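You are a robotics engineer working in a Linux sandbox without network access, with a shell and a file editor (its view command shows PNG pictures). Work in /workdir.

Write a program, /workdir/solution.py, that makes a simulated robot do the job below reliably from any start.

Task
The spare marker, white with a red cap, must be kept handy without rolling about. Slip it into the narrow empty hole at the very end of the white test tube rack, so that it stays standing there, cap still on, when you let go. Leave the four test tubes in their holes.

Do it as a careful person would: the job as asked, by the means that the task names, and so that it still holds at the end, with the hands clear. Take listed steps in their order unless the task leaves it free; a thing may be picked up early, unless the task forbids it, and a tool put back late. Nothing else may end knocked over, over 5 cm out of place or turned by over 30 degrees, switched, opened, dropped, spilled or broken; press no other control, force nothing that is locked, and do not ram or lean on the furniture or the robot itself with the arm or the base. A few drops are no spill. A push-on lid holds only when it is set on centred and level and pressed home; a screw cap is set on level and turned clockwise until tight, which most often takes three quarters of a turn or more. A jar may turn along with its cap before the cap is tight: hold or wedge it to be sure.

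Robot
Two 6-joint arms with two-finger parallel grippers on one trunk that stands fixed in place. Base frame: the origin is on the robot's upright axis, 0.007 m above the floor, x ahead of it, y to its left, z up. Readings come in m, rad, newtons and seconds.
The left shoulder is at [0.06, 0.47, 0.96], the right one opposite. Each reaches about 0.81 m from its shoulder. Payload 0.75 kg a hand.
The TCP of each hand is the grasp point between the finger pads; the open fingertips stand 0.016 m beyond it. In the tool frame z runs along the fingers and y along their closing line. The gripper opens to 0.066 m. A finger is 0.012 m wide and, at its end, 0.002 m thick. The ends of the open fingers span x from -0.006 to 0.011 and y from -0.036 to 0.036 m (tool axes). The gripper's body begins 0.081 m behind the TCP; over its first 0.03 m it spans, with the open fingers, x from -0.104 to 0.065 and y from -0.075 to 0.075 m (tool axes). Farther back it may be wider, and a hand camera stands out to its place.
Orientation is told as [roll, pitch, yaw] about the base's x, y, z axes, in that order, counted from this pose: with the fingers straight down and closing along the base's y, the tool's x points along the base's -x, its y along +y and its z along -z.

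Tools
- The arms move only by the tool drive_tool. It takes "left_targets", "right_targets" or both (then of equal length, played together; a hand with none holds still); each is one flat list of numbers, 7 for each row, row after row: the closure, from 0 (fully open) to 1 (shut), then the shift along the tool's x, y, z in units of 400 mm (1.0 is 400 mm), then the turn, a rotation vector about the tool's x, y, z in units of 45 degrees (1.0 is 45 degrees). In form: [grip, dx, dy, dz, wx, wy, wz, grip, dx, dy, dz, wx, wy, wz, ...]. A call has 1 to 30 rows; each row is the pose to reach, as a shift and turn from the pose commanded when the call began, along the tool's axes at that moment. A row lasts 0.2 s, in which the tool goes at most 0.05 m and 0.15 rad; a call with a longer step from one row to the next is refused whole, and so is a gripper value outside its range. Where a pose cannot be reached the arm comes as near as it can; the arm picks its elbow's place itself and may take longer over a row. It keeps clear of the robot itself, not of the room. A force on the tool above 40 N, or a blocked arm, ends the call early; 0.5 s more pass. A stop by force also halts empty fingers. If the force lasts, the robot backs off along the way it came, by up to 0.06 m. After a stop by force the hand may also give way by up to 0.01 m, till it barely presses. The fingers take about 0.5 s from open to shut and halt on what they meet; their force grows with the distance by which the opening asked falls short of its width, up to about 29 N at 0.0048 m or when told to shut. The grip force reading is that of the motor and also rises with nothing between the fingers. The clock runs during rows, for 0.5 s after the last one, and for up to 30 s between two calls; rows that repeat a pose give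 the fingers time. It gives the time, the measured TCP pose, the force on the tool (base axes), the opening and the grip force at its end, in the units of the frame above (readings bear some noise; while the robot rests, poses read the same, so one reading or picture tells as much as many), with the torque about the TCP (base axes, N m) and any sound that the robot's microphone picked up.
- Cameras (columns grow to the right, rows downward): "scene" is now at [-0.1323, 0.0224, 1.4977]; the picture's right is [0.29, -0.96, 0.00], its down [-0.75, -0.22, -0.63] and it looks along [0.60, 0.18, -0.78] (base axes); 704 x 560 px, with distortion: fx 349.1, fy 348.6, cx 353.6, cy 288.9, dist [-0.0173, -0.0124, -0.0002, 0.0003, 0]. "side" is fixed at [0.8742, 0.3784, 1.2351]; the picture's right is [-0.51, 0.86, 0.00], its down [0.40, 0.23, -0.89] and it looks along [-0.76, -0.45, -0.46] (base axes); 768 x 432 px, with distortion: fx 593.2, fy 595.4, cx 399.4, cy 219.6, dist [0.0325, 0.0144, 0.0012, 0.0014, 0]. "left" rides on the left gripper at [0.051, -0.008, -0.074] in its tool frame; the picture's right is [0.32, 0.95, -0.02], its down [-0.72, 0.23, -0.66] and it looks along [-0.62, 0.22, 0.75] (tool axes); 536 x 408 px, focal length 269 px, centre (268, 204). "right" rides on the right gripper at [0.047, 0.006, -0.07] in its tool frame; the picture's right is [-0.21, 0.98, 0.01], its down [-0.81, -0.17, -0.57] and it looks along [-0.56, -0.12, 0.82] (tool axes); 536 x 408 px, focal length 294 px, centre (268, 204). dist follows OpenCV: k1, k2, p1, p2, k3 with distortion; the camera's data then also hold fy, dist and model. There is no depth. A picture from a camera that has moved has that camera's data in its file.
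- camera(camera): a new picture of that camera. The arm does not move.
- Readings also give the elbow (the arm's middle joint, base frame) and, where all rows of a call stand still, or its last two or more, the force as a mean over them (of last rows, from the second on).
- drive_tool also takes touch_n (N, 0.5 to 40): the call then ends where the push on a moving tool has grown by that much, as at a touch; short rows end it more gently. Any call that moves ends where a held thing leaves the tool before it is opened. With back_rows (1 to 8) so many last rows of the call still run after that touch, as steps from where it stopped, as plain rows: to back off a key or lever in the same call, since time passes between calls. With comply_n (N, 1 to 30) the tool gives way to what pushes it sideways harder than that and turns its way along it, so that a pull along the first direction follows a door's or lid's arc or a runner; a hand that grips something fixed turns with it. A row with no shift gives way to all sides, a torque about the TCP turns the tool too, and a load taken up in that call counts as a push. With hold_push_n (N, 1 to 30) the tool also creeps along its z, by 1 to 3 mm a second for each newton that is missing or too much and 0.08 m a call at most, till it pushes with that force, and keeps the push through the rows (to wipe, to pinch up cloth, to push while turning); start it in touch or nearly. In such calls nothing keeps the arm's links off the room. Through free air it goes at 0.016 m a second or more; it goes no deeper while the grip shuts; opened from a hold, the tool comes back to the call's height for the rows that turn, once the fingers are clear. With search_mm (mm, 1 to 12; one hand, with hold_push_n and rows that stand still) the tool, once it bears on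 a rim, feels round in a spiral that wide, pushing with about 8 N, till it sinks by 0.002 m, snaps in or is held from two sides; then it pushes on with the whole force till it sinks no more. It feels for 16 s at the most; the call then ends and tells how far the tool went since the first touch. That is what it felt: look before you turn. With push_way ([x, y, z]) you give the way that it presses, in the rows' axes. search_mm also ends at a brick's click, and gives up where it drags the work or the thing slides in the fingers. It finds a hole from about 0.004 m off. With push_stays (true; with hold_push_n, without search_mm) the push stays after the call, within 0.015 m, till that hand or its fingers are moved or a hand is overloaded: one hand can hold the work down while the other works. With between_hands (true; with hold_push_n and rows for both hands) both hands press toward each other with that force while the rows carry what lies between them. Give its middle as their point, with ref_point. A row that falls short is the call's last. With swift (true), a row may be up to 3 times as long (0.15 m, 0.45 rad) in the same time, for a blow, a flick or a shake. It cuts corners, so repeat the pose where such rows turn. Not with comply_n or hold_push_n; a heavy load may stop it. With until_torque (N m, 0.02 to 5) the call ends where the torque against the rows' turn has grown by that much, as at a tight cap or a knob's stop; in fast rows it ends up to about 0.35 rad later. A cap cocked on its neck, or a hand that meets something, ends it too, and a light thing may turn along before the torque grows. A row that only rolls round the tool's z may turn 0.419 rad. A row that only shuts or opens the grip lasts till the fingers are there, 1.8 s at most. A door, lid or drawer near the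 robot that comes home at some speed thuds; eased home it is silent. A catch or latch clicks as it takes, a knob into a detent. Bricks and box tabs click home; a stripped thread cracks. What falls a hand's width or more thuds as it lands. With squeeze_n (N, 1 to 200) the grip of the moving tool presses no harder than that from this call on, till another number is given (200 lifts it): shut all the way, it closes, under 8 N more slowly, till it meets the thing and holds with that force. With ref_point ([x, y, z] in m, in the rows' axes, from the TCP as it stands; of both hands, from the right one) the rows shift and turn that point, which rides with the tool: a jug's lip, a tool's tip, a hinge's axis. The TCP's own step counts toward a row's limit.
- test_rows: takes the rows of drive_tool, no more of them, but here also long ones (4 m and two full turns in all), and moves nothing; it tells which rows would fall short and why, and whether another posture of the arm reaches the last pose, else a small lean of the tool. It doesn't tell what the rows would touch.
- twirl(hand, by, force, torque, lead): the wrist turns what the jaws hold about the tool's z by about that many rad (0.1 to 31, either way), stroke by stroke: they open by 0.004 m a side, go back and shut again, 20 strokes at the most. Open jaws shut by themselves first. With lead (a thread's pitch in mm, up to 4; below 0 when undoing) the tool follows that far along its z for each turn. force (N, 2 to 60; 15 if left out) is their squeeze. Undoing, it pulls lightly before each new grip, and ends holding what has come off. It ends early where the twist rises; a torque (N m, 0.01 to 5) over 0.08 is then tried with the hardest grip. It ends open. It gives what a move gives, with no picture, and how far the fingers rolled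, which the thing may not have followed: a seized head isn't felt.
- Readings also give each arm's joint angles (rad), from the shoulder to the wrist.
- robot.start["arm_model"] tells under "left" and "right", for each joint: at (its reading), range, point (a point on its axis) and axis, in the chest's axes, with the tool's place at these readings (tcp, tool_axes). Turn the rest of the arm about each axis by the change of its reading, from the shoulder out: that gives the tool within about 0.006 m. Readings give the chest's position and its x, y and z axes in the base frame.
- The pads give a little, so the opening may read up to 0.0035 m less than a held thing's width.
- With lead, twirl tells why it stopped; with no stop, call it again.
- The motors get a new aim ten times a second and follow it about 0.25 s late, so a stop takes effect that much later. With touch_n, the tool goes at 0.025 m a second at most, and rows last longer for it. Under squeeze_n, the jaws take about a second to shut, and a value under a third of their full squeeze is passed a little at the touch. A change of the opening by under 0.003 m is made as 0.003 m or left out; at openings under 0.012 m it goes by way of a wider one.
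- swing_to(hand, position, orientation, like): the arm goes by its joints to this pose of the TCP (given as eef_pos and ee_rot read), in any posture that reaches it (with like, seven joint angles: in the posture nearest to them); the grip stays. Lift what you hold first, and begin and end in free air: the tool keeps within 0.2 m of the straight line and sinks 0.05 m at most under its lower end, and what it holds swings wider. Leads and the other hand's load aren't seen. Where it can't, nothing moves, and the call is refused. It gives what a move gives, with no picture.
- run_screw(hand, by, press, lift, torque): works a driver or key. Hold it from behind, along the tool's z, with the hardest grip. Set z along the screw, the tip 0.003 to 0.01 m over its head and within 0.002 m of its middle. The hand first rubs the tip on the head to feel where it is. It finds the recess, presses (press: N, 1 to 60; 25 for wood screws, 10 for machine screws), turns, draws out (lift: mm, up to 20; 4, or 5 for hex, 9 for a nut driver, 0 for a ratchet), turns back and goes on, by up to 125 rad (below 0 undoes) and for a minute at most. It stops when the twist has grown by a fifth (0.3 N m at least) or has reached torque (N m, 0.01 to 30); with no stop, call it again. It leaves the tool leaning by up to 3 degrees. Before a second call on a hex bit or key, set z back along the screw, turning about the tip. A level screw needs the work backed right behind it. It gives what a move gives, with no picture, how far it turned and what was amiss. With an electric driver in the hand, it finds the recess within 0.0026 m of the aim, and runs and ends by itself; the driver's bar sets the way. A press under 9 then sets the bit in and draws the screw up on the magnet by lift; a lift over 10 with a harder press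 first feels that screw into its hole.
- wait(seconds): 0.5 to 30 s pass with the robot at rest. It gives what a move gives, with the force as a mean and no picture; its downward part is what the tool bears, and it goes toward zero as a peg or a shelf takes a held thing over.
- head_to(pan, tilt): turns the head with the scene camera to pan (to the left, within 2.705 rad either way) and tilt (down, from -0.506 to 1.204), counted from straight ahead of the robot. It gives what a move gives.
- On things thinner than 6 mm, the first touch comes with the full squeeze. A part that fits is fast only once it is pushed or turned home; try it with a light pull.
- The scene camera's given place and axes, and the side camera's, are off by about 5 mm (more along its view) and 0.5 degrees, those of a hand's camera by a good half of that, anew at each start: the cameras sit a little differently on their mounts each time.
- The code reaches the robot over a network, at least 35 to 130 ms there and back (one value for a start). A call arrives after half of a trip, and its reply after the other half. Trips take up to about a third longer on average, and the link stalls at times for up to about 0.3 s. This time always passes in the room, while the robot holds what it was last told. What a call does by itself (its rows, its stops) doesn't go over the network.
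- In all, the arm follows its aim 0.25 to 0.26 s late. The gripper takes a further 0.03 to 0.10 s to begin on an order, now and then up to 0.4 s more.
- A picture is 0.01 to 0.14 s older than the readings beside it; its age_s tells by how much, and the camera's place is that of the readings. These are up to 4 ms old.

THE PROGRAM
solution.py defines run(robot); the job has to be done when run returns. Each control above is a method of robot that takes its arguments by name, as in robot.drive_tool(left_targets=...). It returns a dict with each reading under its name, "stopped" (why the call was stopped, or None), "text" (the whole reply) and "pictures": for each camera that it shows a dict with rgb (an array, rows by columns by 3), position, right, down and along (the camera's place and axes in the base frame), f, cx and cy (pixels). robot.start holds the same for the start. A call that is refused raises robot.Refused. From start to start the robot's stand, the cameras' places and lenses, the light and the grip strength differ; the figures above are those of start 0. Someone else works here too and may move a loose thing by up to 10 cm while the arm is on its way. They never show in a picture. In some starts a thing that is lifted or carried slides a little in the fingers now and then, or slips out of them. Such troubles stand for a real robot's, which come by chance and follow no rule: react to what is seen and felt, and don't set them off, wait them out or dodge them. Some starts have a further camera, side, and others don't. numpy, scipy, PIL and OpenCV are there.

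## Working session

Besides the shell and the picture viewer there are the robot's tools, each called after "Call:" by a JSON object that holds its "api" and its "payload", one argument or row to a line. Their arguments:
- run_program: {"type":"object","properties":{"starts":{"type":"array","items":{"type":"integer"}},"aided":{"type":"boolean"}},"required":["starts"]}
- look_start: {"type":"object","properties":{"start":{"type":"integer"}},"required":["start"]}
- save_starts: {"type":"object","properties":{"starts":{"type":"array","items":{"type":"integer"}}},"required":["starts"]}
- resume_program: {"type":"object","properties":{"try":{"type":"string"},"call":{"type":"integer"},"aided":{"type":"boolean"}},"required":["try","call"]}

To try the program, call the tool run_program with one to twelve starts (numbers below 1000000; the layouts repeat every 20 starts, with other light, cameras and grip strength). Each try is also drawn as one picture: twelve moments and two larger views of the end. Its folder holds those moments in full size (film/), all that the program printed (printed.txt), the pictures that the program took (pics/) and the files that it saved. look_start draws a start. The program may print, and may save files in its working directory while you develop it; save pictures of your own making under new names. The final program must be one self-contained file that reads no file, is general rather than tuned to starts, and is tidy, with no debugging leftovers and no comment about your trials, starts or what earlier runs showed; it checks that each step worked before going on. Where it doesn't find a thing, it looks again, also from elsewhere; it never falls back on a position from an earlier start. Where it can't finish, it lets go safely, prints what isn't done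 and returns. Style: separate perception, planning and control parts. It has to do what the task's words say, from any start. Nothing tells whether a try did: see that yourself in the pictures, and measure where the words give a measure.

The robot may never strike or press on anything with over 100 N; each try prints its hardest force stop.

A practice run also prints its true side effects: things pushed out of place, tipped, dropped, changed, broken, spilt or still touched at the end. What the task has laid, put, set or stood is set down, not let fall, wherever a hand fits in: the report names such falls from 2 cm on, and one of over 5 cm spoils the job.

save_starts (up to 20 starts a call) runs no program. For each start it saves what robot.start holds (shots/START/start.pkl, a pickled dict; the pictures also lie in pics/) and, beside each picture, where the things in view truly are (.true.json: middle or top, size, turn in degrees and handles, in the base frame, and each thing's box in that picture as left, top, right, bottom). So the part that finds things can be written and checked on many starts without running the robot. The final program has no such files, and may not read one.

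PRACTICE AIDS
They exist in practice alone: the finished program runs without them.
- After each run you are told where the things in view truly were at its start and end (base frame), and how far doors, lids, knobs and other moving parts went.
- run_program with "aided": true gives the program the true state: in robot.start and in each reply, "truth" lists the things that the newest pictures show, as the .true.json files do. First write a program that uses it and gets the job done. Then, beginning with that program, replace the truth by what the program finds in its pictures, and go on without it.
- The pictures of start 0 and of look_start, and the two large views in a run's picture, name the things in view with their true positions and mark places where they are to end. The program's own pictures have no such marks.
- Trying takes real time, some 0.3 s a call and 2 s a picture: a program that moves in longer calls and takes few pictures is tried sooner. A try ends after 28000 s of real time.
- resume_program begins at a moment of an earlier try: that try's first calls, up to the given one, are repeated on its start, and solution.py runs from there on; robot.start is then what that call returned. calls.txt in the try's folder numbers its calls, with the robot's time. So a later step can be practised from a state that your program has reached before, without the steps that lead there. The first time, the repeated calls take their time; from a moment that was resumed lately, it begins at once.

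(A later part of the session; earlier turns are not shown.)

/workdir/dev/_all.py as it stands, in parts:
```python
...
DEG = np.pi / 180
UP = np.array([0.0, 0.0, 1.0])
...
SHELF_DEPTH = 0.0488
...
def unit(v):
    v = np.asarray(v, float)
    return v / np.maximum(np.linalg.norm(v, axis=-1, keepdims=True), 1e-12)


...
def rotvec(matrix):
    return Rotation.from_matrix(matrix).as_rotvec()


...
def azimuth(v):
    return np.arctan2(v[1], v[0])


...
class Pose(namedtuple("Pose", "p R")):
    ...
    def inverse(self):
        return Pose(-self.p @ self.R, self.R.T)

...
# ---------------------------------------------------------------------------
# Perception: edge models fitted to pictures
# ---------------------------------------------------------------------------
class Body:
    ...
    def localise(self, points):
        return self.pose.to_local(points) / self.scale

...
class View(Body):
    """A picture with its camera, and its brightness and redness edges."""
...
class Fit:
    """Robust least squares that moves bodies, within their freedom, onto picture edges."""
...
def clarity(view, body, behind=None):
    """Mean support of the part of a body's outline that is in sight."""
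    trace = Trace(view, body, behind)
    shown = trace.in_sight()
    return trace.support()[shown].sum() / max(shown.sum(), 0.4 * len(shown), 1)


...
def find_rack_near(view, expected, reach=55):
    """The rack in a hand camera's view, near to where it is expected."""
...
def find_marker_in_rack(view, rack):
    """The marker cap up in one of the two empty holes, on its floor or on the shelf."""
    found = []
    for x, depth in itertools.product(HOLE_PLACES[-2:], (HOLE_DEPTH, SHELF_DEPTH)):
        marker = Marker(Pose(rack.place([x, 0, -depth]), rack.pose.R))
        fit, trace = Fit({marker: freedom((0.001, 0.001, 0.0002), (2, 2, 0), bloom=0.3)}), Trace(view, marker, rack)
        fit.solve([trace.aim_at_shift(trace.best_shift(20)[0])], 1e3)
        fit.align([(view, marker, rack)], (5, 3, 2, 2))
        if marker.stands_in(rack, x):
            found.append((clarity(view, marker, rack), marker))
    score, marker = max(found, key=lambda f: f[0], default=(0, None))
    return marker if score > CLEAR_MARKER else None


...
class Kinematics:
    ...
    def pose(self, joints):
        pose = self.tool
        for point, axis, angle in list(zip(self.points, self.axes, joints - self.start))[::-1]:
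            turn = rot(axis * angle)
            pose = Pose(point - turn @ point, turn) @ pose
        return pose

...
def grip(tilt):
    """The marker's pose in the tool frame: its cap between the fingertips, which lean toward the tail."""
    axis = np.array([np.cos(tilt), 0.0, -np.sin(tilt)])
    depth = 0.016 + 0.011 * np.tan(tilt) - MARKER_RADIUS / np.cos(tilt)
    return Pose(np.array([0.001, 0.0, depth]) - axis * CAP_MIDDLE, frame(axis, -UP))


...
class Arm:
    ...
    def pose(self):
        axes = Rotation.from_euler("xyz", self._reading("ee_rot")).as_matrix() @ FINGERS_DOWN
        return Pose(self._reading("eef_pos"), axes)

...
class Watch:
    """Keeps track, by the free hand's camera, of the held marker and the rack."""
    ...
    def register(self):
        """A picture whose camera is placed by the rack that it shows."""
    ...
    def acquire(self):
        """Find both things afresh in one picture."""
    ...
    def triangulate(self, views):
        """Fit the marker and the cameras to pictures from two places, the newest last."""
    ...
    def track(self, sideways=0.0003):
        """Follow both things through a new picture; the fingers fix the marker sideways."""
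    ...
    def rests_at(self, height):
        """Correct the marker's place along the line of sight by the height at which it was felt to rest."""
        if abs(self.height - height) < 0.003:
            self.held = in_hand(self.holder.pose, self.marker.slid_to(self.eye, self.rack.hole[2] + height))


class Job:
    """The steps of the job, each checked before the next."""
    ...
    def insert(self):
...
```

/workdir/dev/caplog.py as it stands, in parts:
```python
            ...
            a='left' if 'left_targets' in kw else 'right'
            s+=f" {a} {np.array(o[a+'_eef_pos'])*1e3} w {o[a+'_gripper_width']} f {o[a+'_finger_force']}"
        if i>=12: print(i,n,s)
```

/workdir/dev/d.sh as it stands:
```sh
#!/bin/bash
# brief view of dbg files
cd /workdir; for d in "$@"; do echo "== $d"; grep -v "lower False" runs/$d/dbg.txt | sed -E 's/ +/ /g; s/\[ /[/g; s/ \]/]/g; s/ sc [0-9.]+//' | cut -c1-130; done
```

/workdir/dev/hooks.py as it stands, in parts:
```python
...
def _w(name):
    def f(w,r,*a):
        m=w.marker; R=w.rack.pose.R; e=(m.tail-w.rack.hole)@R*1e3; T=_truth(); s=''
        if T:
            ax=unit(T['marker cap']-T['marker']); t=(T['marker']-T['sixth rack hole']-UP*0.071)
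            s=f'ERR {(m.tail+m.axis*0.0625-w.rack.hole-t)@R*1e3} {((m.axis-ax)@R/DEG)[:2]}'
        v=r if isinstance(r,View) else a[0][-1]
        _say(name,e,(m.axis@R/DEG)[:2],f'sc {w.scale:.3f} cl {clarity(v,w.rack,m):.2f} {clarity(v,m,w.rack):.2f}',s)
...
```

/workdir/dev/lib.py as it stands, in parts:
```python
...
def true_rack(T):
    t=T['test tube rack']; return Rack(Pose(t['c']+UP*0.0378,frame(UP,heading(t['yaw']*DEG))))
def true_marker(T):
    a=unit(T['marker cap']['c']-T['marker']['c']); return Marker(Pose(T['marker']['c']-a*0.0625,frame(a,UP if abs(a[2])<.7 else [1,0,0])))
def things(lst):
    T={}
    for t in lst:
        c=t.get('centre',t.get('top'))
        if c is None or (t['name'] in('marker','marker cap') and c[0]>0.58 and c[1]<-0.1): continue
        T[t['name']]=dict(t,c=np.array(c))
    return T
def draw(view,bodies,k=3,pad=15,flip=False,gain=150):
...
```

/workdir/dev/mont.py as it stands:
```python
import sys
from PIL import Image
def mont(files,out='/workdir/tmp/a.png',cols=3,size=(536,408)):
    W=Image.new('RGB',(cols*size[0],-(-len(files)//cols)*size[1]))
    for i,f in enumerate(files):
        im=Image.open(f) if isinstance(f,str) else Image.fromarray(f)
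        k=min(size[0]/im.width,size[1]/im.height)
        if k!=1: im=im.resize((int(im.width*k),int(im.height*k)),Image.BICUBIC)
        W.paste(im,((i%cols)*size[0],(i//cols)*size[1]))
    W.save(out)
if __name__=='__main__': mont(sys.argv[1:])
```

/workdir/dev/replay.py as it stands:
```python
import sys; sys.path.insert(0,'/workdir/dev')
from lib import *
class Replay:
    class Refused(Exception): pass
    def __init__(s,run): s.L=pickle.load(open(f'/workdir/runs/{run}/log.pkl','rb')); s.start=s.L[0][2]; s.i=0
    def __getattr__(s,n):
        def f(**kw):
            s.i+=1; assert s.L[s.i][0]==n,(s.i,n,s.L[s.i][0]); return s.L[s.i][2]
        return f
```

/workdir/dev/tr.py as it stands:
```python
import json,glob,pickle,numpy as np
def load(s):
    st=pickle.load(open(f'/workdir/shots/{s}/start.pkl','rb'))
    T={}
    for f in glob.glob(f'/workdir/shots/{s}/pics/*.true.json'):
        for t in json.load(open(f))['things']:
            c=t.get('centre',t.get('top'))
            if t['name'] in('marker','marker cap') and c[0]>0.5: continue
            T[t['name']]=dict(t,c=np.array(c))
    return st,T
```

View /workdir/tmp/a.png

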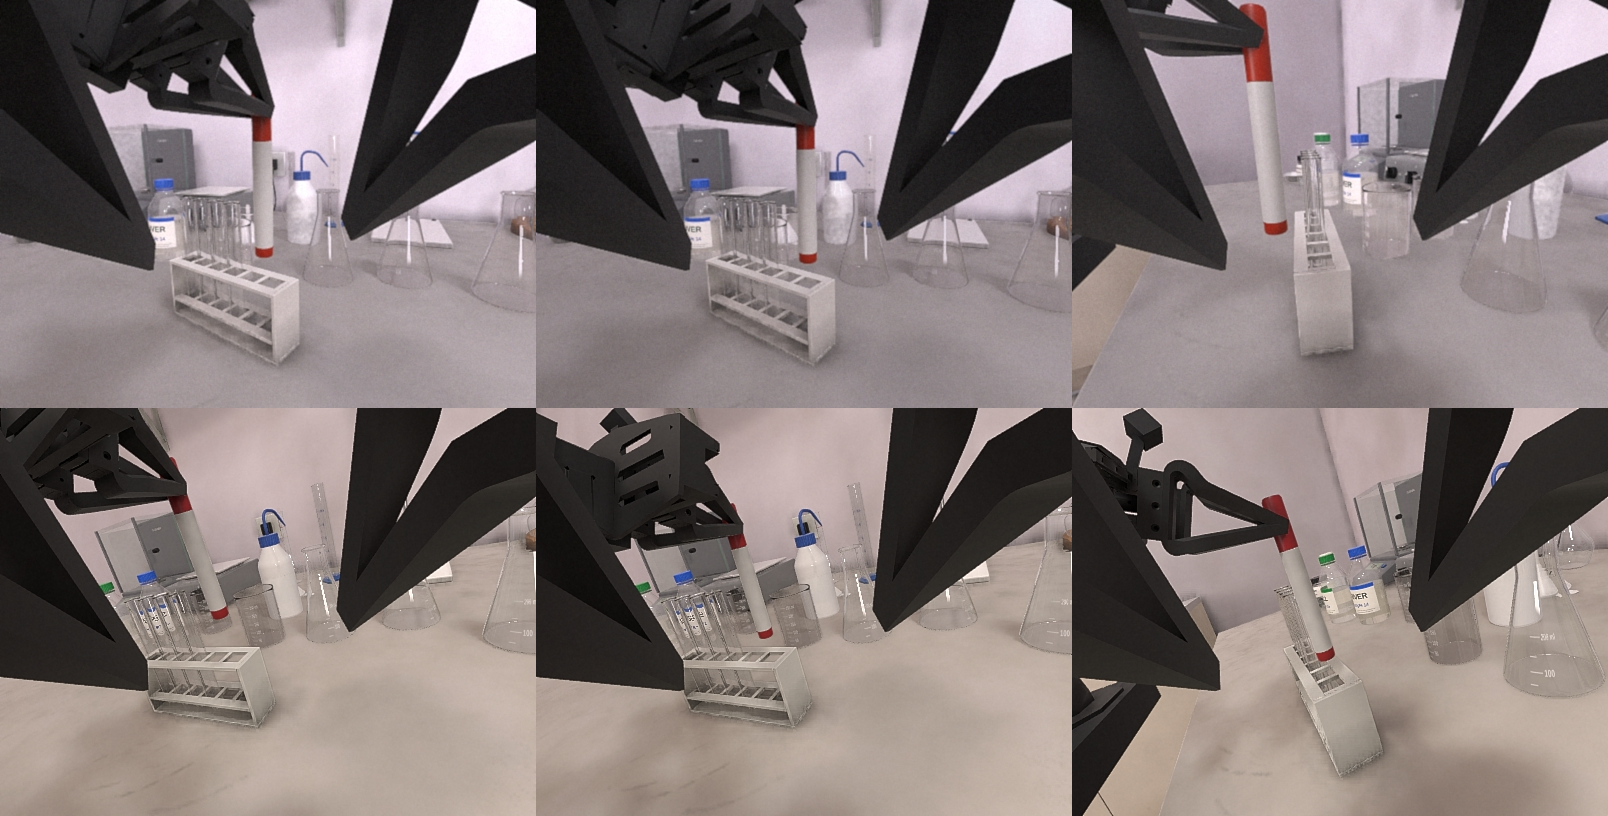

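```bash
cd /workdir && dev/d.sh 012_start200 012_start208 | grep -v "inspect\|inhand" | head -90
```

```text
== 012_start200
[12] holder left 25 cl 0.86
[17] lower True [-1.2 -0.9 18.7] [-2. 1.5 9.4]
[20] INJECT insert
[36] lower True [1.2 -1.3 42.1] [-10. 19.6 6.7]
[37] SETBACK injected
[49] holder left 25 cl 0.86
[55] lower True [-0.4 -0.3 19.] [0.4 -3.2 10.]
[63] acquire [-6.7 -31.9 34.6] [1.4 2.2] cl 0.65 0.88 ERR [1.2 -2.1 2.1] [-2. 1.5]
[65] track [-5.6 1.3 22.9] [0.8 0.] cl 0.63 0.91 ERR [-0.1 -1.3 1.4] [-2.4 1.5]
[67] triangulate [-11.7 6.7 19.5] [-3.1 3.8] cl 0.66 0.94 ERR [-10.5 7.3 -2.2] [-6.2 5.3]
[74] track [-1.4 -0.9 3.6] [0.2 0.2] cl 0.65 0.93 ERR [-12.2 7.8 -1.9] [-5.7 5.4]
[76] track [-1.8 -0.6 3.6] [0.2 0.3] cl 0.65 0.93 ERR [-12.5 8.1 -1.9] [-5.9 4.4]
[78] track [-0.8 0.6 6.] [0.2 0.2] cl 0.64 0.94 ERR [-12.7 8.4 -2.5] [-5.7 5.3]
[83] lower True [2. -0.4 5.8] [-0.2 1.1 5.7]
[84] track [2.3 1.2 -3.5] [-0.1 -0.8] cl 0.64 0.93 ERR [-11.1 7. -3.] [-5.9 5.4]
[84] JAM (-0.0,)
[90] track [-1.2 0.9 5.3] [-0.1 0.5] cl 0.65 0.93 ERR [-12.5 7.9 -2.2] [-6. 5.6]
[95] lower True [2. -1.3 6.2] [3.7 -4.1 4.7]
[96] track [3.1 2.1 -3.5] [0.1 -1.2] cl 0.61 0.92 ERR [-10. 7.5 -3.] [-6.7 5.2]
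[96] JAM (-0.0,)
[100] track [-1.3 0.1 9.8] [-0.1 0.7] cl 0.63 0.94 ERR [-11.6 8.2 -1.7] [-6.1 5.8]
[102] track [-1.4 0.5 9.3] [-0.1 0.8] cl 0.66 0.94 ERR [-12.6 8.8 -2.2] [-6.1 5.9]
[105] track [-0.4 -0.1 8.9] [0.1 0.2] cl 0.64 0.93 ERR [-12.3 8.7 -2.6] [-5.9 5.5]
[111] lower True [1.6 -0.3 6.] [-0.7 2.2 5.7]
[112] track [2.1 1.3 -3.5] [0.2 -0.9] cl 0.65 0.92 ERR [-10.9 8. -3.] [-5.6 5.3]
[112] JAM (-0.0,)
[116] track [-1.6 -0.1 9.] [0.3 0.6] cl 0.65 0.94 ERR [-12.4 9. -2.5] [-5.8 5.8]
[118] track [-1. 0.4 9.1] [-0.1 0.4] cl 0.64 0.93 ERR [-12.3 8.3 -2.4] [-6.1 5.6]
[124] lower True [2.2 -0.7 6.1] [0.6 0. 5.7]
[125] track [2.7 1.6 -3.3] [0. -1.3] cl 0.65 0.92 ERR [-10.4 7.9 -2.8] [-6.7 6.1]
[125] JAM (-0.0,)
[129] track [-1.8 0.6 7.7] [0.2 0.9] cl 0.66 0.94 ERR [-12.7 9. -2.8] [-5.8 6.1]
[132] track [-0.2 0.1 7.8] [0.1 0.3] cl 0.62 0.94 ERR [-13.1 9.1 -1.7] [-5.8 5.4]
[137] lower True [1.3 -0.5 6.2] [-1.1 3.3 5.8]
[138] track [0.4 0.5 -3.3] [0.2 -0.8] cl 0.72 0.93 ERR [-12.3 8.3 -2.9] [-6.6 5.5]
[138] JAM (-0.0,)
[143] track [0.1 -0.3 8.] [0.3 0.5] cl 0.63 0.93 ERR [-12.6 9. -2.5] [-5.7 5.7]
[148] lower True [2.5 0.2 6.] [2.5 -5.8 5.7]
[149] track [-0.9 1.7 -3.7] [0.1 -0.8] cl 0.66 0.92 ERR [-12.9 8.4 -3.2] [-5.7 5.4]
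[149] JAM (-0.0,)
[149] SETBACK the marker does not go into the hole
[168] lower True [1.8 -3.1 41.1] [1.9 -8.9 10.9]
[182] holder left 25 cl 0.87
[188] lower True [0. 0.9 18.8] [-6.4 16.8 11.1]
[196] acquire [-9.1 -30.9 37.3] [2. 2.2] cl 0.62 0.92 ERR [0.4 -1.2 1.8] [-1.4 1.5]
[198] track [-3.8 0.9 23.3] [0.6 0.3] cl 0.61 0.94 ERR [-1.5 -1.1 1.8] [-1.5 1.6]
[200] triangulate [-10.1 6.6 19.4] [-4. 4.7] cl 0.62 0.93 ERR [-12.7 9.4 -2.4] [-7.1 6.1]
[211] track [0.4 -1.1 6.2] [0.1 0.2] cl 0.65 0.93 ERR [-11.4 8.6 -1.3] [-6.8 6.5]
[215] track [-2.9 -0.7 -12.1] [0.9 -0.2] cl 0.68 0.89 ERR [-11.9 8.3 -3.6] [-6.3 5.1]
[223] track [-1.8 2. -45.2] [0.3 -0.3] cl 0.52 0.92 ERR [-7. 7.2 -6.7] [-6.9 4.7]
[225] track [-2.9 0.4 -45.1] [0.3 -0.4] cl 0.60 0.91 ERR [-8. 5.6 -7.6] [-7. 4.8]
[227] track [-3.1 0.1 -43.3] [0.4 -0.2] cl 0.63 0.92 ERR [-8.1 5.5 -7.8] [-7.9 5.1]
[232] track [-1.2 0.1 -40.3] [0.5 0.4] cl 0.63 0.90 ERR [-7.2 5.2 -7.8] [-6.7 4.4]
[237] track [-3.4 -0.1 -59.] [0.7 -0.4] cl 0.69 0.90 ERR [-7.1 3.9 -8.5] [-6.5 4.7]
[240] lower True [1.1 0.5 15.5] [-4.2 9.3 6.5]
[241] track [-2.2 0.5 -59.4] [0.5 -0.6] cl 0.73 0.91 ERR [-6.2 4.2 -7.9] [-6.7 4.4]
[241] SETBACK the marker is not seated
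[260] lower True [1.1 -1.9 41.5] [2.7 -10.5 8.6]
[274] holder right 25 cl 0.82
[282] lower True [-1. 0.2 14.9] [-8.9 -22.3 9.1]
[291] acquire [44.9 -14.6 38.1] [-0.2 1.5] cl 0.74 0.96 ERR [0.7 2.5 1.5] [-0.2 1.5]
[293] track [-0.4 -1.4 19.7] [-0.7 -0.1] cl 0.74 0.94 ERR [-0.1 0.4 1.2] [-0.5 2.1]
[295] triangulate [-0.5 -1.4 19.5] [-0.3 -1.6] cl 0.75 0.95 ERR [0.4 -1.2 2.] [-0.2 -0.5]
[300] track [-0.4 -0. 6.1] [0.1 -0.2] cl 0.74 0.94 ERR [0.6 -1.4 1.6] [0.1 0.9]
[304] lower True [2.2 0.7 9.7] [7.5 6.9 5.7]
[305] track [-0.8 2.2 0.9] [0.7 -0.2] cl 0.72 0.94 ERR [0.6 -1. 1.4] [-0.4 -0.1]
[305] JAM (-0.0,)
[309] track [0.5 -0.2 7.3] [-0.5 0.2] cl 0.74 0.93 ERR [1. -0. 1.8] [0.6 0.1]
[315] track [-0.1 1.7 -8.3] [0.1 -0.1] cl 0.75 0.88 ERR [0.9 -0.5 1.2] [0.2 1.]
[322] track [-0.8 -0.1 -40.5] [0.3 -0.] cl 0.75 0.88 ERR [0.5 -0.2 1.] [0.3 1.1]
[327] lower True [-0.4 1.2 8.4] [-0.1 1.9 3.2]
[328] track [-1.9 -0.3 -48.8] [0.9 0.] cl 0.73 0.87 ERR [1.2 0.6 0.7] [-0.2 0.1]
[328] JAM (-0.0488,)
[332] track [-0.4 0.4 -41.2] [-0.1 0.1] cl 0.75 0.89 ERR [0.5 0.4 1.3] [1. -0.]
[338] track [-0.7 0.3 -58.5] [0.3 -0.1] cl 0.74 0.82 ERR [0.6 0.1 1.] [0.3 -0.1]
[345] lower True [0.3 0.4 3.9] [-7.9 -7.9 6.5]
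[346] track [-0.4 0.2 -70.8] [0.2 0.2] cl 0.74 0.95 ERR [0.8 0.4 0.7] [0.2 0.2]
== 012_start208
[12] holder right 25 cl 0.79
[17] lower True [0.6 0.1 18.9] [-2.1 -3.5 13.4]
[24] INJECT acquire
[26] SETBACK the marker has left the fingers
[40] holder right 25 cl 0.83
[43] holder right 25 cl 0.78
[54] acquire [74.3 9. 44.1] [3.5 -1.] cl 0.75 0.95 ERR [0.1 3.2 1.5] [1.3 0.1]
[56] track [1.4 -1.1 18.1] [-0.6 0.3] cl 0.68 0.92 ERR [1.8 0.2 0.6] [0.6 1.4]
[58] triangulate [0.8 -1.9 18.7] [-1.3 -0.3] cl 0.77 0.94 ERR [0.4 -1.3 2.2] [-0.2 -0.4]
[63] track [0.6 -0.7 6.9] [-0.5 0.3] cl 0.77 0.94 ERR [0. -1.3 2.4] [0.6 0.3]
[68] track [-0.6 0.7 -10.3] [0. 0.] cl 0.78 0.70 ERR [-0.6 -2.3 2.2] [1.1 0.]
```

```bash
cd /workdir && cat > dev/mkset.py <<'E'
# collects (acquire, track, second view) triples from aided runs
import sys,re; sys.path.insert(0,'/workdir/dev')
from replay import *
S=[]
for d in sorted(glob.glob('/workdir/runs/0*/dbg.txt')):
    r=d.split('/')[-2]
    if int(r[:3])<9: continue
    L=Replay(r).L; lines=open(d).read().split('\n'); tilt=25
    if not L[0][2].get('truth'): continue
    for l in lines:
        if 'holder' in l: h=l.split()[2]; tilt=float(l.split()[3])
        if '] acquire' in l:
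            i=int(l[1:l.index(']')]); w='left' if h=='right' else 'right'; seq=[]; R={}; T={}
            for j,e in enumerate(L):
                R.update({k:v for k,v in e[2].items() if k not in('pictures','truth')}); T.update(things(e[2].get('truth') or []))
                if j>=i and not 0.009<R[h+'_gripper_width']<0.021: break
                if j>=i and e[0]=='camera' and e[1]['camera']==w: seq.append((j,dict(R),dict(T),e[2]['pictures'][w]))
            if len(seq)>=3: S.append(dict(run=r,h=h,w=w,tilt=tilt,start=L[0][2],seq=seq))
pickle.dump(S,open('/workdir/tmp/set.pkl','wb')); print(len(S),sum(s['h']=='left' for s in S))
E
python3 dev/mkset.py; nproc; cat > tmp/q.py <<'E'
import sys; sys.path.insert(0,'/workdir/dev')
from replay import *
S=pickle.load(open('/workdir/tmp/set.pkl','rb')); ims=[]
for s in S:
    if (s['run'],s['seq'][0][0]) in(('012_start200',63),('012_start201',86),('012_start204',52)):
      for k in(1,2):
        j,R,T,p=s['seq'][k]; v=View(p); rack=true_rack(T); seen=find_rack_near(v,rack); e=rack.pose@seen.pose.inverse()
        print(s['run'],j,clarity(v,seen),rotvec(e.R)/DEG,(e@v.pose).p*1e3-v.pose.p*1e3); v.pose=e@v.pose
        ims.append(draw(v,[rack,true_marker(T)],flip=True))
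mont(ims,cols=6,size=(330,620))
E
python3 tmp/q.py
```

```text
37 17
2
012_start200 65 0.6289095350435111 [-2.3   0.34  1.41] [-0.17 -6.02 -4.74]
012_start200 67 0.6231583936861089 [-0.04 -0.02  2.88] [ 3.02  0.08 -8.5 ]
012_start201 88 0.6689220081676136 [ 0.66  4.15 -4.49] [ 5.46 -6.19 -2.68]
012_start201 90 0.494111697516126 [ 4.55  2.56 -2.08] [ 4.83 -3.74 -4.69]
012_start204 54 0.6592876799008915 [-1.63 -2.94  1.51] [-2.78  2.63 -4.  ]
012_start204 56 0.6034689985609984 [-2.64 -1.98  1.66] [-1.27  2.56 -4.12]
```

View /workdir/tmp/a.png

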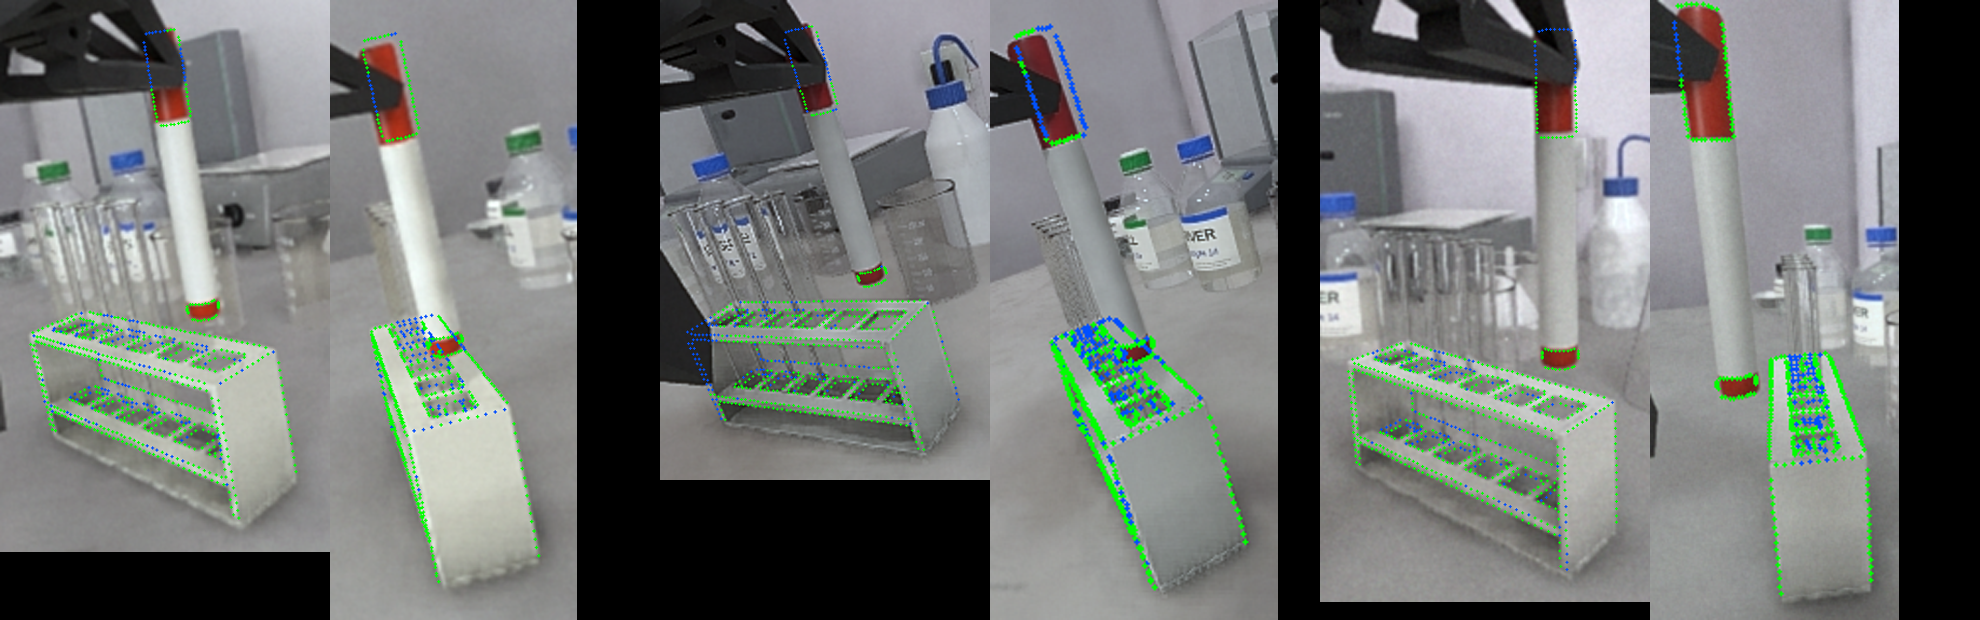

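```bash
cd /workdir && cat > dev/tw.py <<'E'
import sys; sys.path.insert(0,'/workdir/dev')
from replay import *
import _all
from multiprocessing import Pool
cv2.setNumThreads(1)
S=pickle.load(open('/workdir/tmp/set.pkl','rb'))
class Rb: pass
def setup(s):
    rb=Rb(); rb.start=s['start']; J=Job(rb); A={a.name:a for a in J.arms}; h,w=A[s['h']],A[s['w']]; h.closure=1.0
    W=Watch(h,w,grip(s['tilt']*DEG),true_rack(s['seq'][0][2]))
    def at(k):
        j,R,T,p=s['seq'][k]; J.link.readings=R; w.view=lambda:View(p); W.T=T
    def err():
        m=W.marker; T=W.T; R=W.rack.pose.R; ax=unit(T['marker cap']['c']-T['marker']['c']); t=(T['marker']['c']-T['sixth rack hole']['c']-UP*0.071)
        return np.r_[(m.tail+m.axis*0.0625-W.rack.hole-t)@R*1e3,((m.axis-ax)@R/DEG)[:2]]
    return W,at,err
f=lambda e:' '.join(f'{x:5.1f}' for x in e)
def one(s):
    W,at,err=setup(s); line=f"{s['run'][1:].replace('start','')}:{s['seq'][0][0]:<3} {s['h'][0]}"; e=None
    try:
        at(0); v=W.acquire(); line+=f' acq {np.linalg.norm(err()[:3]):4.1f}'
        at(1); V=[W.track(0.004)]; line+=f' {np.linalg.norm(err()[:3]):4.1f}'
        at(2); V.append(W.register()); line+=' az '+' '.join(f'{azimuth(W.rack.localise(v.pose.p)-[.065,0,0])/DEG:4.0f}' for v in V)+f' cl {clarity(V[1],W.rack):.2f}'
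        W.triangulate(V); e=err(); line+=f' {clarity(V[1],W.rack,W.marker):.2f} {min(clarity(v,W.marker,W.rack) for v in V):.2f} sc {W.scale:.3f} |'+f(e)
    except Setback as x: line+=' '+str(x)
    return line,e
if __name__=='__main__':
    sel=[s for s in S if len(sys.argv)<2 or s['h'][0] in sys.argv[1]]
    with Pool(2) as P: O=P.map(one,sel)
    for l,e in O:
        if 'q' not in ''.join(sys.argv[1:]) or e is None or np.abs(e).max()>2.5: print(l)
    E=np.array([e for l,e in O if e is not None]); print('n',len(E),'of',len(O),'mean',f(E.mean(0)),'rms',f(np.sqrt((E**2).mean(0))))
E
export OMP_NUM_THREADS=1; time python3 dev/tw.py l
```

```text
09_0:27  l acq  1.8  1.9 az  -47   -7 cl 0.57 0.67 0.93 sc 0.996 |  1.6  -1.6   1.3   0.3  -0.2
09_11:48  l acq  3.3  2.1 az  -50   -4 cl 0.54 0.67 0.89 sc 1.010 | -2.3   0.4  -0.2  -0.5  -0.5
09_13:25  l acq  1.5  1.8 az  -55   -4 cl 0.51 0.69 0.92 sc 1.004 |  0.3   0.4   0.8  -0.2   0.4
09_4:28  l acq 47.2 45.7 az  -51   -4 cl 0.45 the two views of the marker disagree
10_119:26  l acq 45.8 45.1 az  -49  -12 cl 0.58 the two views of the marker disagree
10_18:28  l acq  1.7  1.9 az  -44  -14 cl 0.59 0.64 0.88 sc 1.006 | -0.7   1.1   1.2  -0.8   0.3
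12_200:63  l acq  2.8  1.8 az  -43   -7 cl 0.62 0.67 0.85 sc 1.025 |-10.2   7.6  -2.2  -6.3   5.0
12_200:196 l acq  2.4  2.4 az  -43   -7 cl 0.64 0.62 0.88 sc 1.029 |-12.5   9.5  -2.4  -7.2   5.9
12_201:33  l acq  4.8  4.8 az  -49  -10 cl 0.49 0.63 0.95 sc 1.007 | -2.9   1.3   0.7  -0.6   0.0
12_201:86  l acq  2.8  2.5 az  -49   -9 cl 0.50 0.52 0.90 sc 1.011 | -2.7   1.7   1.1  -1.1   0.7
12_204:52  l acq 45.6 46.3 az  -52   -3 cl 0.61 the two views of the marker disagree
12_204:126 l acq 43.1 44.4 az  -52   -3 cl 0.60 the two views of the marker disagree
12_204:226 l acq 45.0 44.5 az  -53   -3 cl 0.62 the two views of the marker disagree
12_204:282 l acq 46.9 46.2 az  -50   -7 cl 0.54 the two views of the marker disagree
12_207:90  l acq  3.5  3.7 az  -48   -1 cl 0.45 0.65 0.89 sc 0.998 | -0.5   0.5   1.8  -0.2   0.0
12_212:85  l acq  1.6  2.7 az  -34    3 cl 0.45 0.68 0.92 sc 1.017 | -6.1   3.4  -1.2  -1.7   0.8
12_213:54  l acq  1.2  0.9 az  -55   -8 cl 0.59 0.70 0.89 sc 0.992 |  0.7  -0.9   0.2   0.3   0.0
n 11 of 17 mean  -3.2   2.1   0.1  -1.6   1.1 rms   5.4   3.9   1.4   3.0   2.4
real	0m53.910s
user	1m41.498s
sys	0m0.408s
```

```bash
cd /workdir && cat > tmp/q.py <<'E'
import sys; sys.path.insert(0,'/workdir/dev')
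from tw import *
ims=[]
for s in S:
    if (s['run'],s['seq'][0][0]) in(('012_start200',63),('012_start212',85)):
        W,at,err=setup(s); at(0); W.acquire(); at(1); V=[W.track(.004)]; at(2); V.append(W.register()); P0=[v.pose for v in V]
        ims.append(draw(V[1],[W.rack,true_marker(W.T)],flip=True))
        old=Fit.solve
        def solve(self,tr,tol):
            old(self,tr,tol); print(tol,self.state[:7],'|',*[np.r_[(v.pose.p-p.p)*1e3,rotvec(v.pose.R@p.R.T)@W.rack.pose.R/DEG].round(1) for v,p in zip(V,P0)])
        Fit.solve=solve; W.triangulate(V); Fit.solve=old
        ims+=[draw(v,[W.rack,W.marker],flip=True) for v in V]
mont(ims,cols=6,size=(300,620))
E
python3 tmp/q.py
```

```text
7.199999999999999 [ 0.04 -0.19 -0.03  0.07  0.12 -0.07 -0.34] | [ 0.9  3.1 -0.2  0.6 -0.6  0.5] [-0.6 -4.   0.3 -0.8  0.6  0.2]
3.5999999999999996 [ 0.04 -0.19 -0.04  0.01  0.14 -0.07 -0.4 ] | [ 1.   3.1 -0.3  0.4 -0.5  0.5] [-0.7 -4.   0.5 -0.7  0.5  0.2]
1.7999999999999998 [-0.21 -0.28 -0.15  0.52 -0.59  1.3  -0.17] | [ 1.4 -1.1  0.  -0.   0.1  0.3] [11.2 -7.9  1.9 -4.   0.7  0.5]
1.2 [-0.23 -0.28 -0.18  0.66 -0.75  1.28 -0.22] | [ 1.5 -0.7 -0.3 -0.1  0.1  0.2] [13.6 -7.3  1.5 -4.7  0.8  0.7]
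0.8999999999999999 [-0.23 -0.28 -0.18  0.73 -0.8   1.23 -0.25] | [ 1.3 -0.2 -0.2 -0.1  0.1  0.1] [14.1 -6.6  1.8 -5.   0.7  0.7]
0.8999999999999999 [-0.24 -0.28 -0.19  0.76 -0.83  1.26 -0.26] | [ 1.1  0.  -0.1 -0.1  0.1  0.1] [14.4 -6.5  2.2 -5.1  0.6  0.7]
7.199999999999999 [-0.01 -0.09 -0.03  0.18 -0.08  0.02 -0.04] | [ 1.4  1.9  2.4 -0.1 -0.7 -0. ] [-1.4 -2.3 -2.2  0.7  0.9  0.4]
3.5999999999999996 [-0.01 -0.08 -0.04  0.12 -0.1   0.02 -0.09] | [ 1.3  1.5  1.5 -0.2 -0.4 -0.1] [-1.4 -1.9 -1.3  0.7  0.6  0.4]
1.7999999999999998 [-0.08 -0.2  -0.12  0.15 -0.19  0.76 -0.03] | [ 1.8 -0.3 -0.1 -0.2  0.   0.2] [-0.4 -2.5 -2.3  0.2  0.9  0. ]
1.2 [-0.08 -0.23 -0.14  0.17 -0.21  0.85 -0.03] | [ 1.4 -0.1 -0.4 -0.1  0.1  0.2] [-0.8 -2.3 -2.5  0.1  0.9 -0.2]
0.8999999999999999 [-0.07 -0.23 -0.13  0.14 -0.16  0.84 -0.05] | [ 0.9  0.2 -0.5 -0.1  0.1  0.1] [-2.2 -2.4 -2.4  0.4  0.9 -0.4]
0.8999999999999999 [-0.07 -0.23 -0.13  0.1  -0.13  0.85 -0.07] | [ 0.6  0.2 -0.4 -0.   0.1  0.1] [-2.9 -2.7 -2.4  0.6  0.9 -0.5]
```

View /workdir/tmp/a.png

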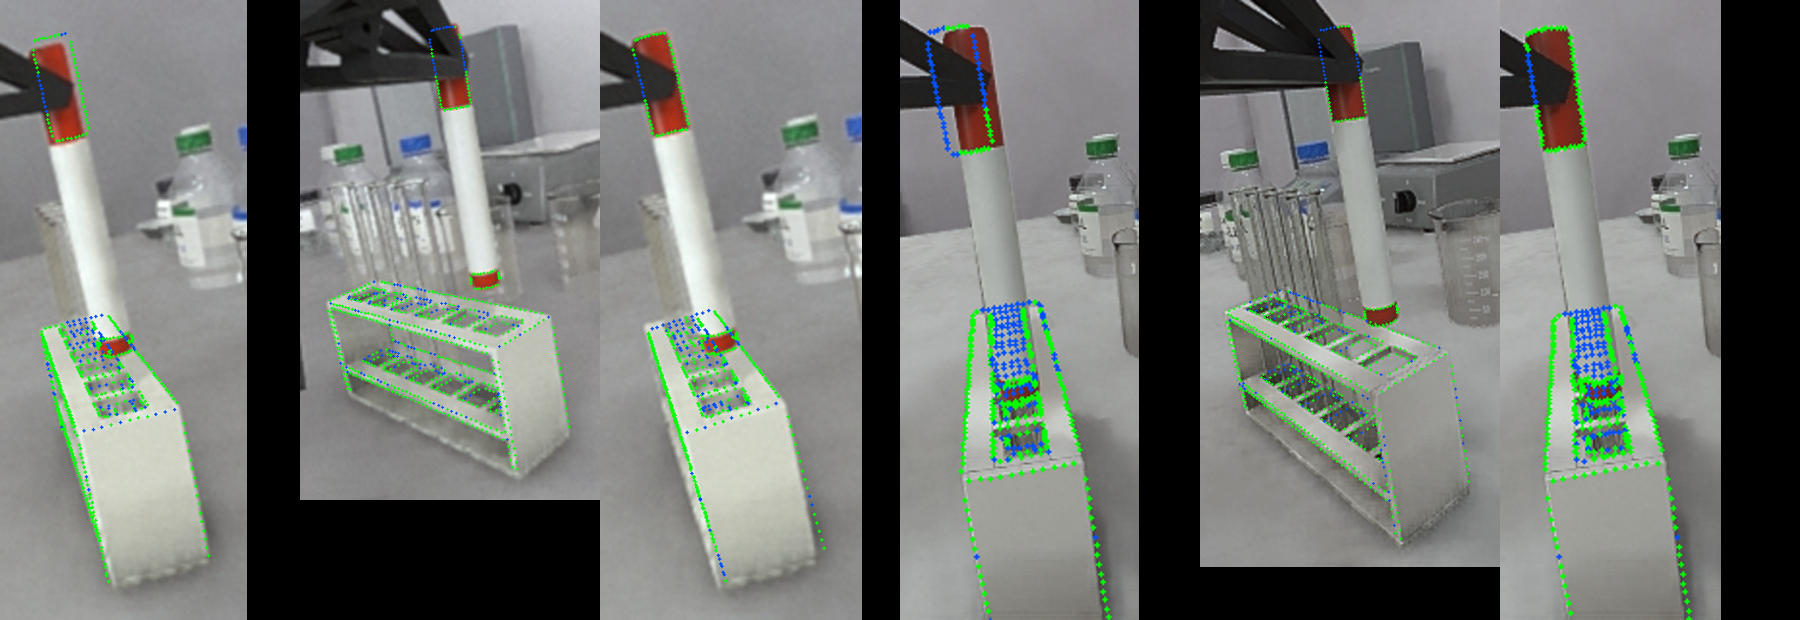

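```bash
cd /workdir && export OMP_NUM_THREADS=1; python3 dev/tw.py r; cat > tmp/q.py <<'E'
import sys; sys.path.insert(0,'/workdir/dev')
from lib import *
print({(tuple(T['marker']['size']),tuple(T['marker cap']['size']),tuple(T['test tube rack']['size'])) for st,T in map(load,list(range(21))+[41,62,1003,50004])})
E
python3 tmp/q.py; dev/d.sh 012_start208 | grep -v "inspect\|inhand" | sed -n 12,32p
```

```text
09_9:25  r acq  1.8  1.4 az -135  -85 cl 0.72 0.73 0.95 sc 0.997 |  0.4  -0.8   0.6  -0.0  -0.5
10_110:26  r acq  1.1  0.6 az -127  -68 cl 0.73 0.73 0.96 sc 0.999 |  0.7   0.4   0.3  -0.3  -0.0
10_112:27  r acq  2.1  2.0 az -136  -89 cl 0.77 0.78 0.96 sc 0.996 | -0.2   0.3   1.6   1.0  -0.4
10_114:28  r acq  1.7  1.8 az  -94 -134 cl 0.67 0.67 0.96 sc 1.004 |  0.4   1.0   0.2   1.1   0.3
10_115:25  r acq  2.0  2.8 az -136  -96 cl 0.74 0.73 0.96 sc 0.998 |  0.9  -2.0   1.6   0.1   0.8
10_116:28  r acq  1.7  2.0 az -141  -80 cl 0.79 0.79 0.96 sc 0.994 |  0.2  -0.3   1.5   0.6  -0.1
10_117:26  r acq  1.5  1.8 az -134  -96 cl 0.74 0.75 0.95 sc 0.995 |  0.3  -1.1   1.5   0.0   0.5
11_202:26  r acq  1.0  1.0 az -137  -92 cl 0.78 0.78 0.95 sc 0.995 | -0.7  -1.3   1.3   0.9   0.4
11_206:25  r acq  1.7  1.6 az -137  -77 cl 0.75 0.75 0.96 sc 0.995 |  0.0  -1.2   1.4   0.2  -0.4
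11_206:82  r acq  1.6  1.8 az -137  -78 cl 0.75 0.75 0.95 sc 0.996 | -0.1  -0.3   2.0   0.1  -0.6
11_210:49  r acq  0.9  1.4 az -128  -67 cl 0.72 0.72 0.95 sc 0.997 |  0.2   0.3   0.8   0.0   0.2
11_215:27  r acq  1.7  2.1 az -137  -96 cl 0.76 0.76 0.96 sc 0.994 |  0.6  -0.8   1.4   0.1  -0.5
12_200:291 r acq  1.6  1.3 az  -84 -124 cl 0.75 0.75 0.94 sc 0.996 |  0.3  -1.1   2.0  -0.2  -0.5
12_201:140 r acq  1.2  2.3 az -137  -98 cl 0.67 0.67 0.93 sc 0.995 | -0.0  -0.6   1.8   0.2   0.5
12_202:67  r acq  1.0  1.7 az -137  -92 cl 0.77 0.77 0.96 sc 0.996 |  0.1  -1.1   1.6  -0.1   0.5
12_208:54  r acq  1.5  1.9 az -135  -94 cl 0.77 0.77 0.92 sc 0.992 |  0.3  -1.3   2.2  -0.2  -0.3
12_208:138 r acq  1.6  1.0 az -136  -94 cl 0.78 0.77 0.95 sc 0.983 |  0.1  -3.0   2.2  -0.1   0.2
12_209:70  r acq  1.9  1.7 az -135  -84 cl 0.68 0.68 0.95 sc 0.999 |  0.9  -0.3   1.0  -0.1   0.6
12_212:29  r acq  1.6  2.0 az -134  -90 cl 0.76 0.76 0.96 sc 0.996 | -0.0  -0.1   1.9  -0.4   0.3
12_214:35  r acq  1.2  1.3 az  -94 -134 cl 0.69 0.70 0.96 sc 1.002 |  0.9   0.3   0.7   0.2   0.4
n 20 of 20 mean   0.3  -0.7   1.4   0.2   0.1 rms   0.5   1.1   1.5   0.4   0.4
{((0.016, 0.016, 0.125), (0.016, 0.016, 0.039), (0.168, 0.044, 0.075))}
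[68] track [-0.6 0.7 -10.3] [0. 0.] cl 0.78 0.70 ERR [-0.6 -2.3 2.2] [1.1 0.]
[75] track [1.1 -1.9 -43.6] [-0. 0.1] cl 0.77 0.85 ERR [-1. -2.8 2.9] [1. 0.1]
[77] track [0.4 -0.4 -43.7] [-0.1 -0.] cl 0.76 0.86 ERR [-0.8 -3.5 2.8] [0.9 -0.1]
[81] lower True [0.7 2. 10.6] [0.2 1.2 4.7]
[82] track [-1.4 0.1 -47.2] [0.3 -0.3] cl 0.75 0.85 ERR [-0.2 -3.2 2.3] [0.3 0.8]
[82] JAM (-0.0488,)
[86] track [0. 1. -39.] [-0.1 -0.] cl 0.76 0.84 ERR [-0.1 -0. 1.5] [-0.1 -0.]
[91] SETBACK lost sight of the marker or the rack
[110] lower True [0.2 0.4 32.8] [0.1 2.1 7.3]
[124] holder right 25 cl 0.80
[130] lower True [-0.1 1.6 15.9] [-1.4 -5.7 6.8]
[138] acquire [66.8 4.9 51.] [4.8 0.2] cl 0.73 0.96 ERR [-0.1 2.2 1.3] [0.5 1.4]
[140] track [2.5 -3.2 19.] [-0.6 0.5] cl 0.66 0.96 ERR [1. 0.4 0.5] [1.6 0.5]
[142] triangulate [0.5 -5.2 20.7] [-1.2 0.2] cl 0.77 0.95 ERR [0.2 -3.1 2.2] [-0.1 0.1]
[146] track [0.1 0.1 8.2] [-0.4 0.1] cl 0.78 0.95 ERR [-0.4 -2.8 2.7] [-0.4 0.1]
[150] lower True [0.5 1. 11.3] [1.3 -0.5 6.]
[151] track [-0.8 0.8 2.5] [0.2 0.] cl 0.77 0.95 ERR [-0.7 -3.1 3.] [0.2 1.1]
[151] JAM (-0.0,)
[154] track [0.4 0.2 8.7] [-0.1 0.2] cl 0.77 0.81 ERR [0.4 1.4 2.2] [-0.1 0.2]
[160] track [-1.9 -0.7 -9.5] [0.3 -0.] cl 0.77 0.68 ERR [-0.6 0.3 3.] [0.3 1.]
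[165] track [0.2 -0. -40.2] [-0.3 0.1] cl 0.76 0.88 ERR [-0.2 -0.9 2.3] [0.8 1.2]
```

```bash
cd /workdir && export OMP_NUM_THREADS=1; cat > tmp/q.py <<'E'
import sys; sys.path.insert(0,'/workdir/dev')
from tw import *
ims=[]
for s in S:
    if (s['run'],s['seq'][0][0]) in(('012_start208',54),):
        W,at,err=setup(s); at(0); W.acquire(); at(1); V=[W.track(.004)]; at(2); V.append(W.register()); W.triangulate(V)
        W._shows_both=lambda *a:True
        for k in range(3,len(s['seq'])):
            at(k); v=W.track(); j=s['seq'][k][0]; print(j,err(),clarity(v,W.rack,W.marker),clarity(v,W.marker,W.rack))
            if j==82: W.rests_at(-SHELF_DEPTH)
            if j in(63,68,86,91): ims.append(draw(v,[W.marker],flip=True,pad=40))
mont(ims,cols=4,size=(330,620))
E
python3 tmp/q.py
```

```text
63 [ 0.07 -1.21  2.4   0.54  0.41] 0.7653211248156868 0.9449559892926898
68 [-0.44 -2.27  2.22  1.09  0.1 ] 0.7769891912286931 0.7001621848658511
75 [-0.91 -2.71  2.85  1.04  0.19] 0.7675963587730935 0.8501361211140951
77 [-0.65 -3.41  2.77  0.94  0.01] 0.7619678342825156 0.8623770592917859
82 [-0.06 -3.16  2.3   0.29  0.9 ] 0.7535370593934547 0.8516667863013039
86 [-0.07 -0.06  1.53 -0.09 -0.  ] 0.7558303472563976 0.8454888748796019
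91 [ 0.23 -0.31  1.65 -0.53  0.41] 0.7589268525188791 0.669214081345943
```

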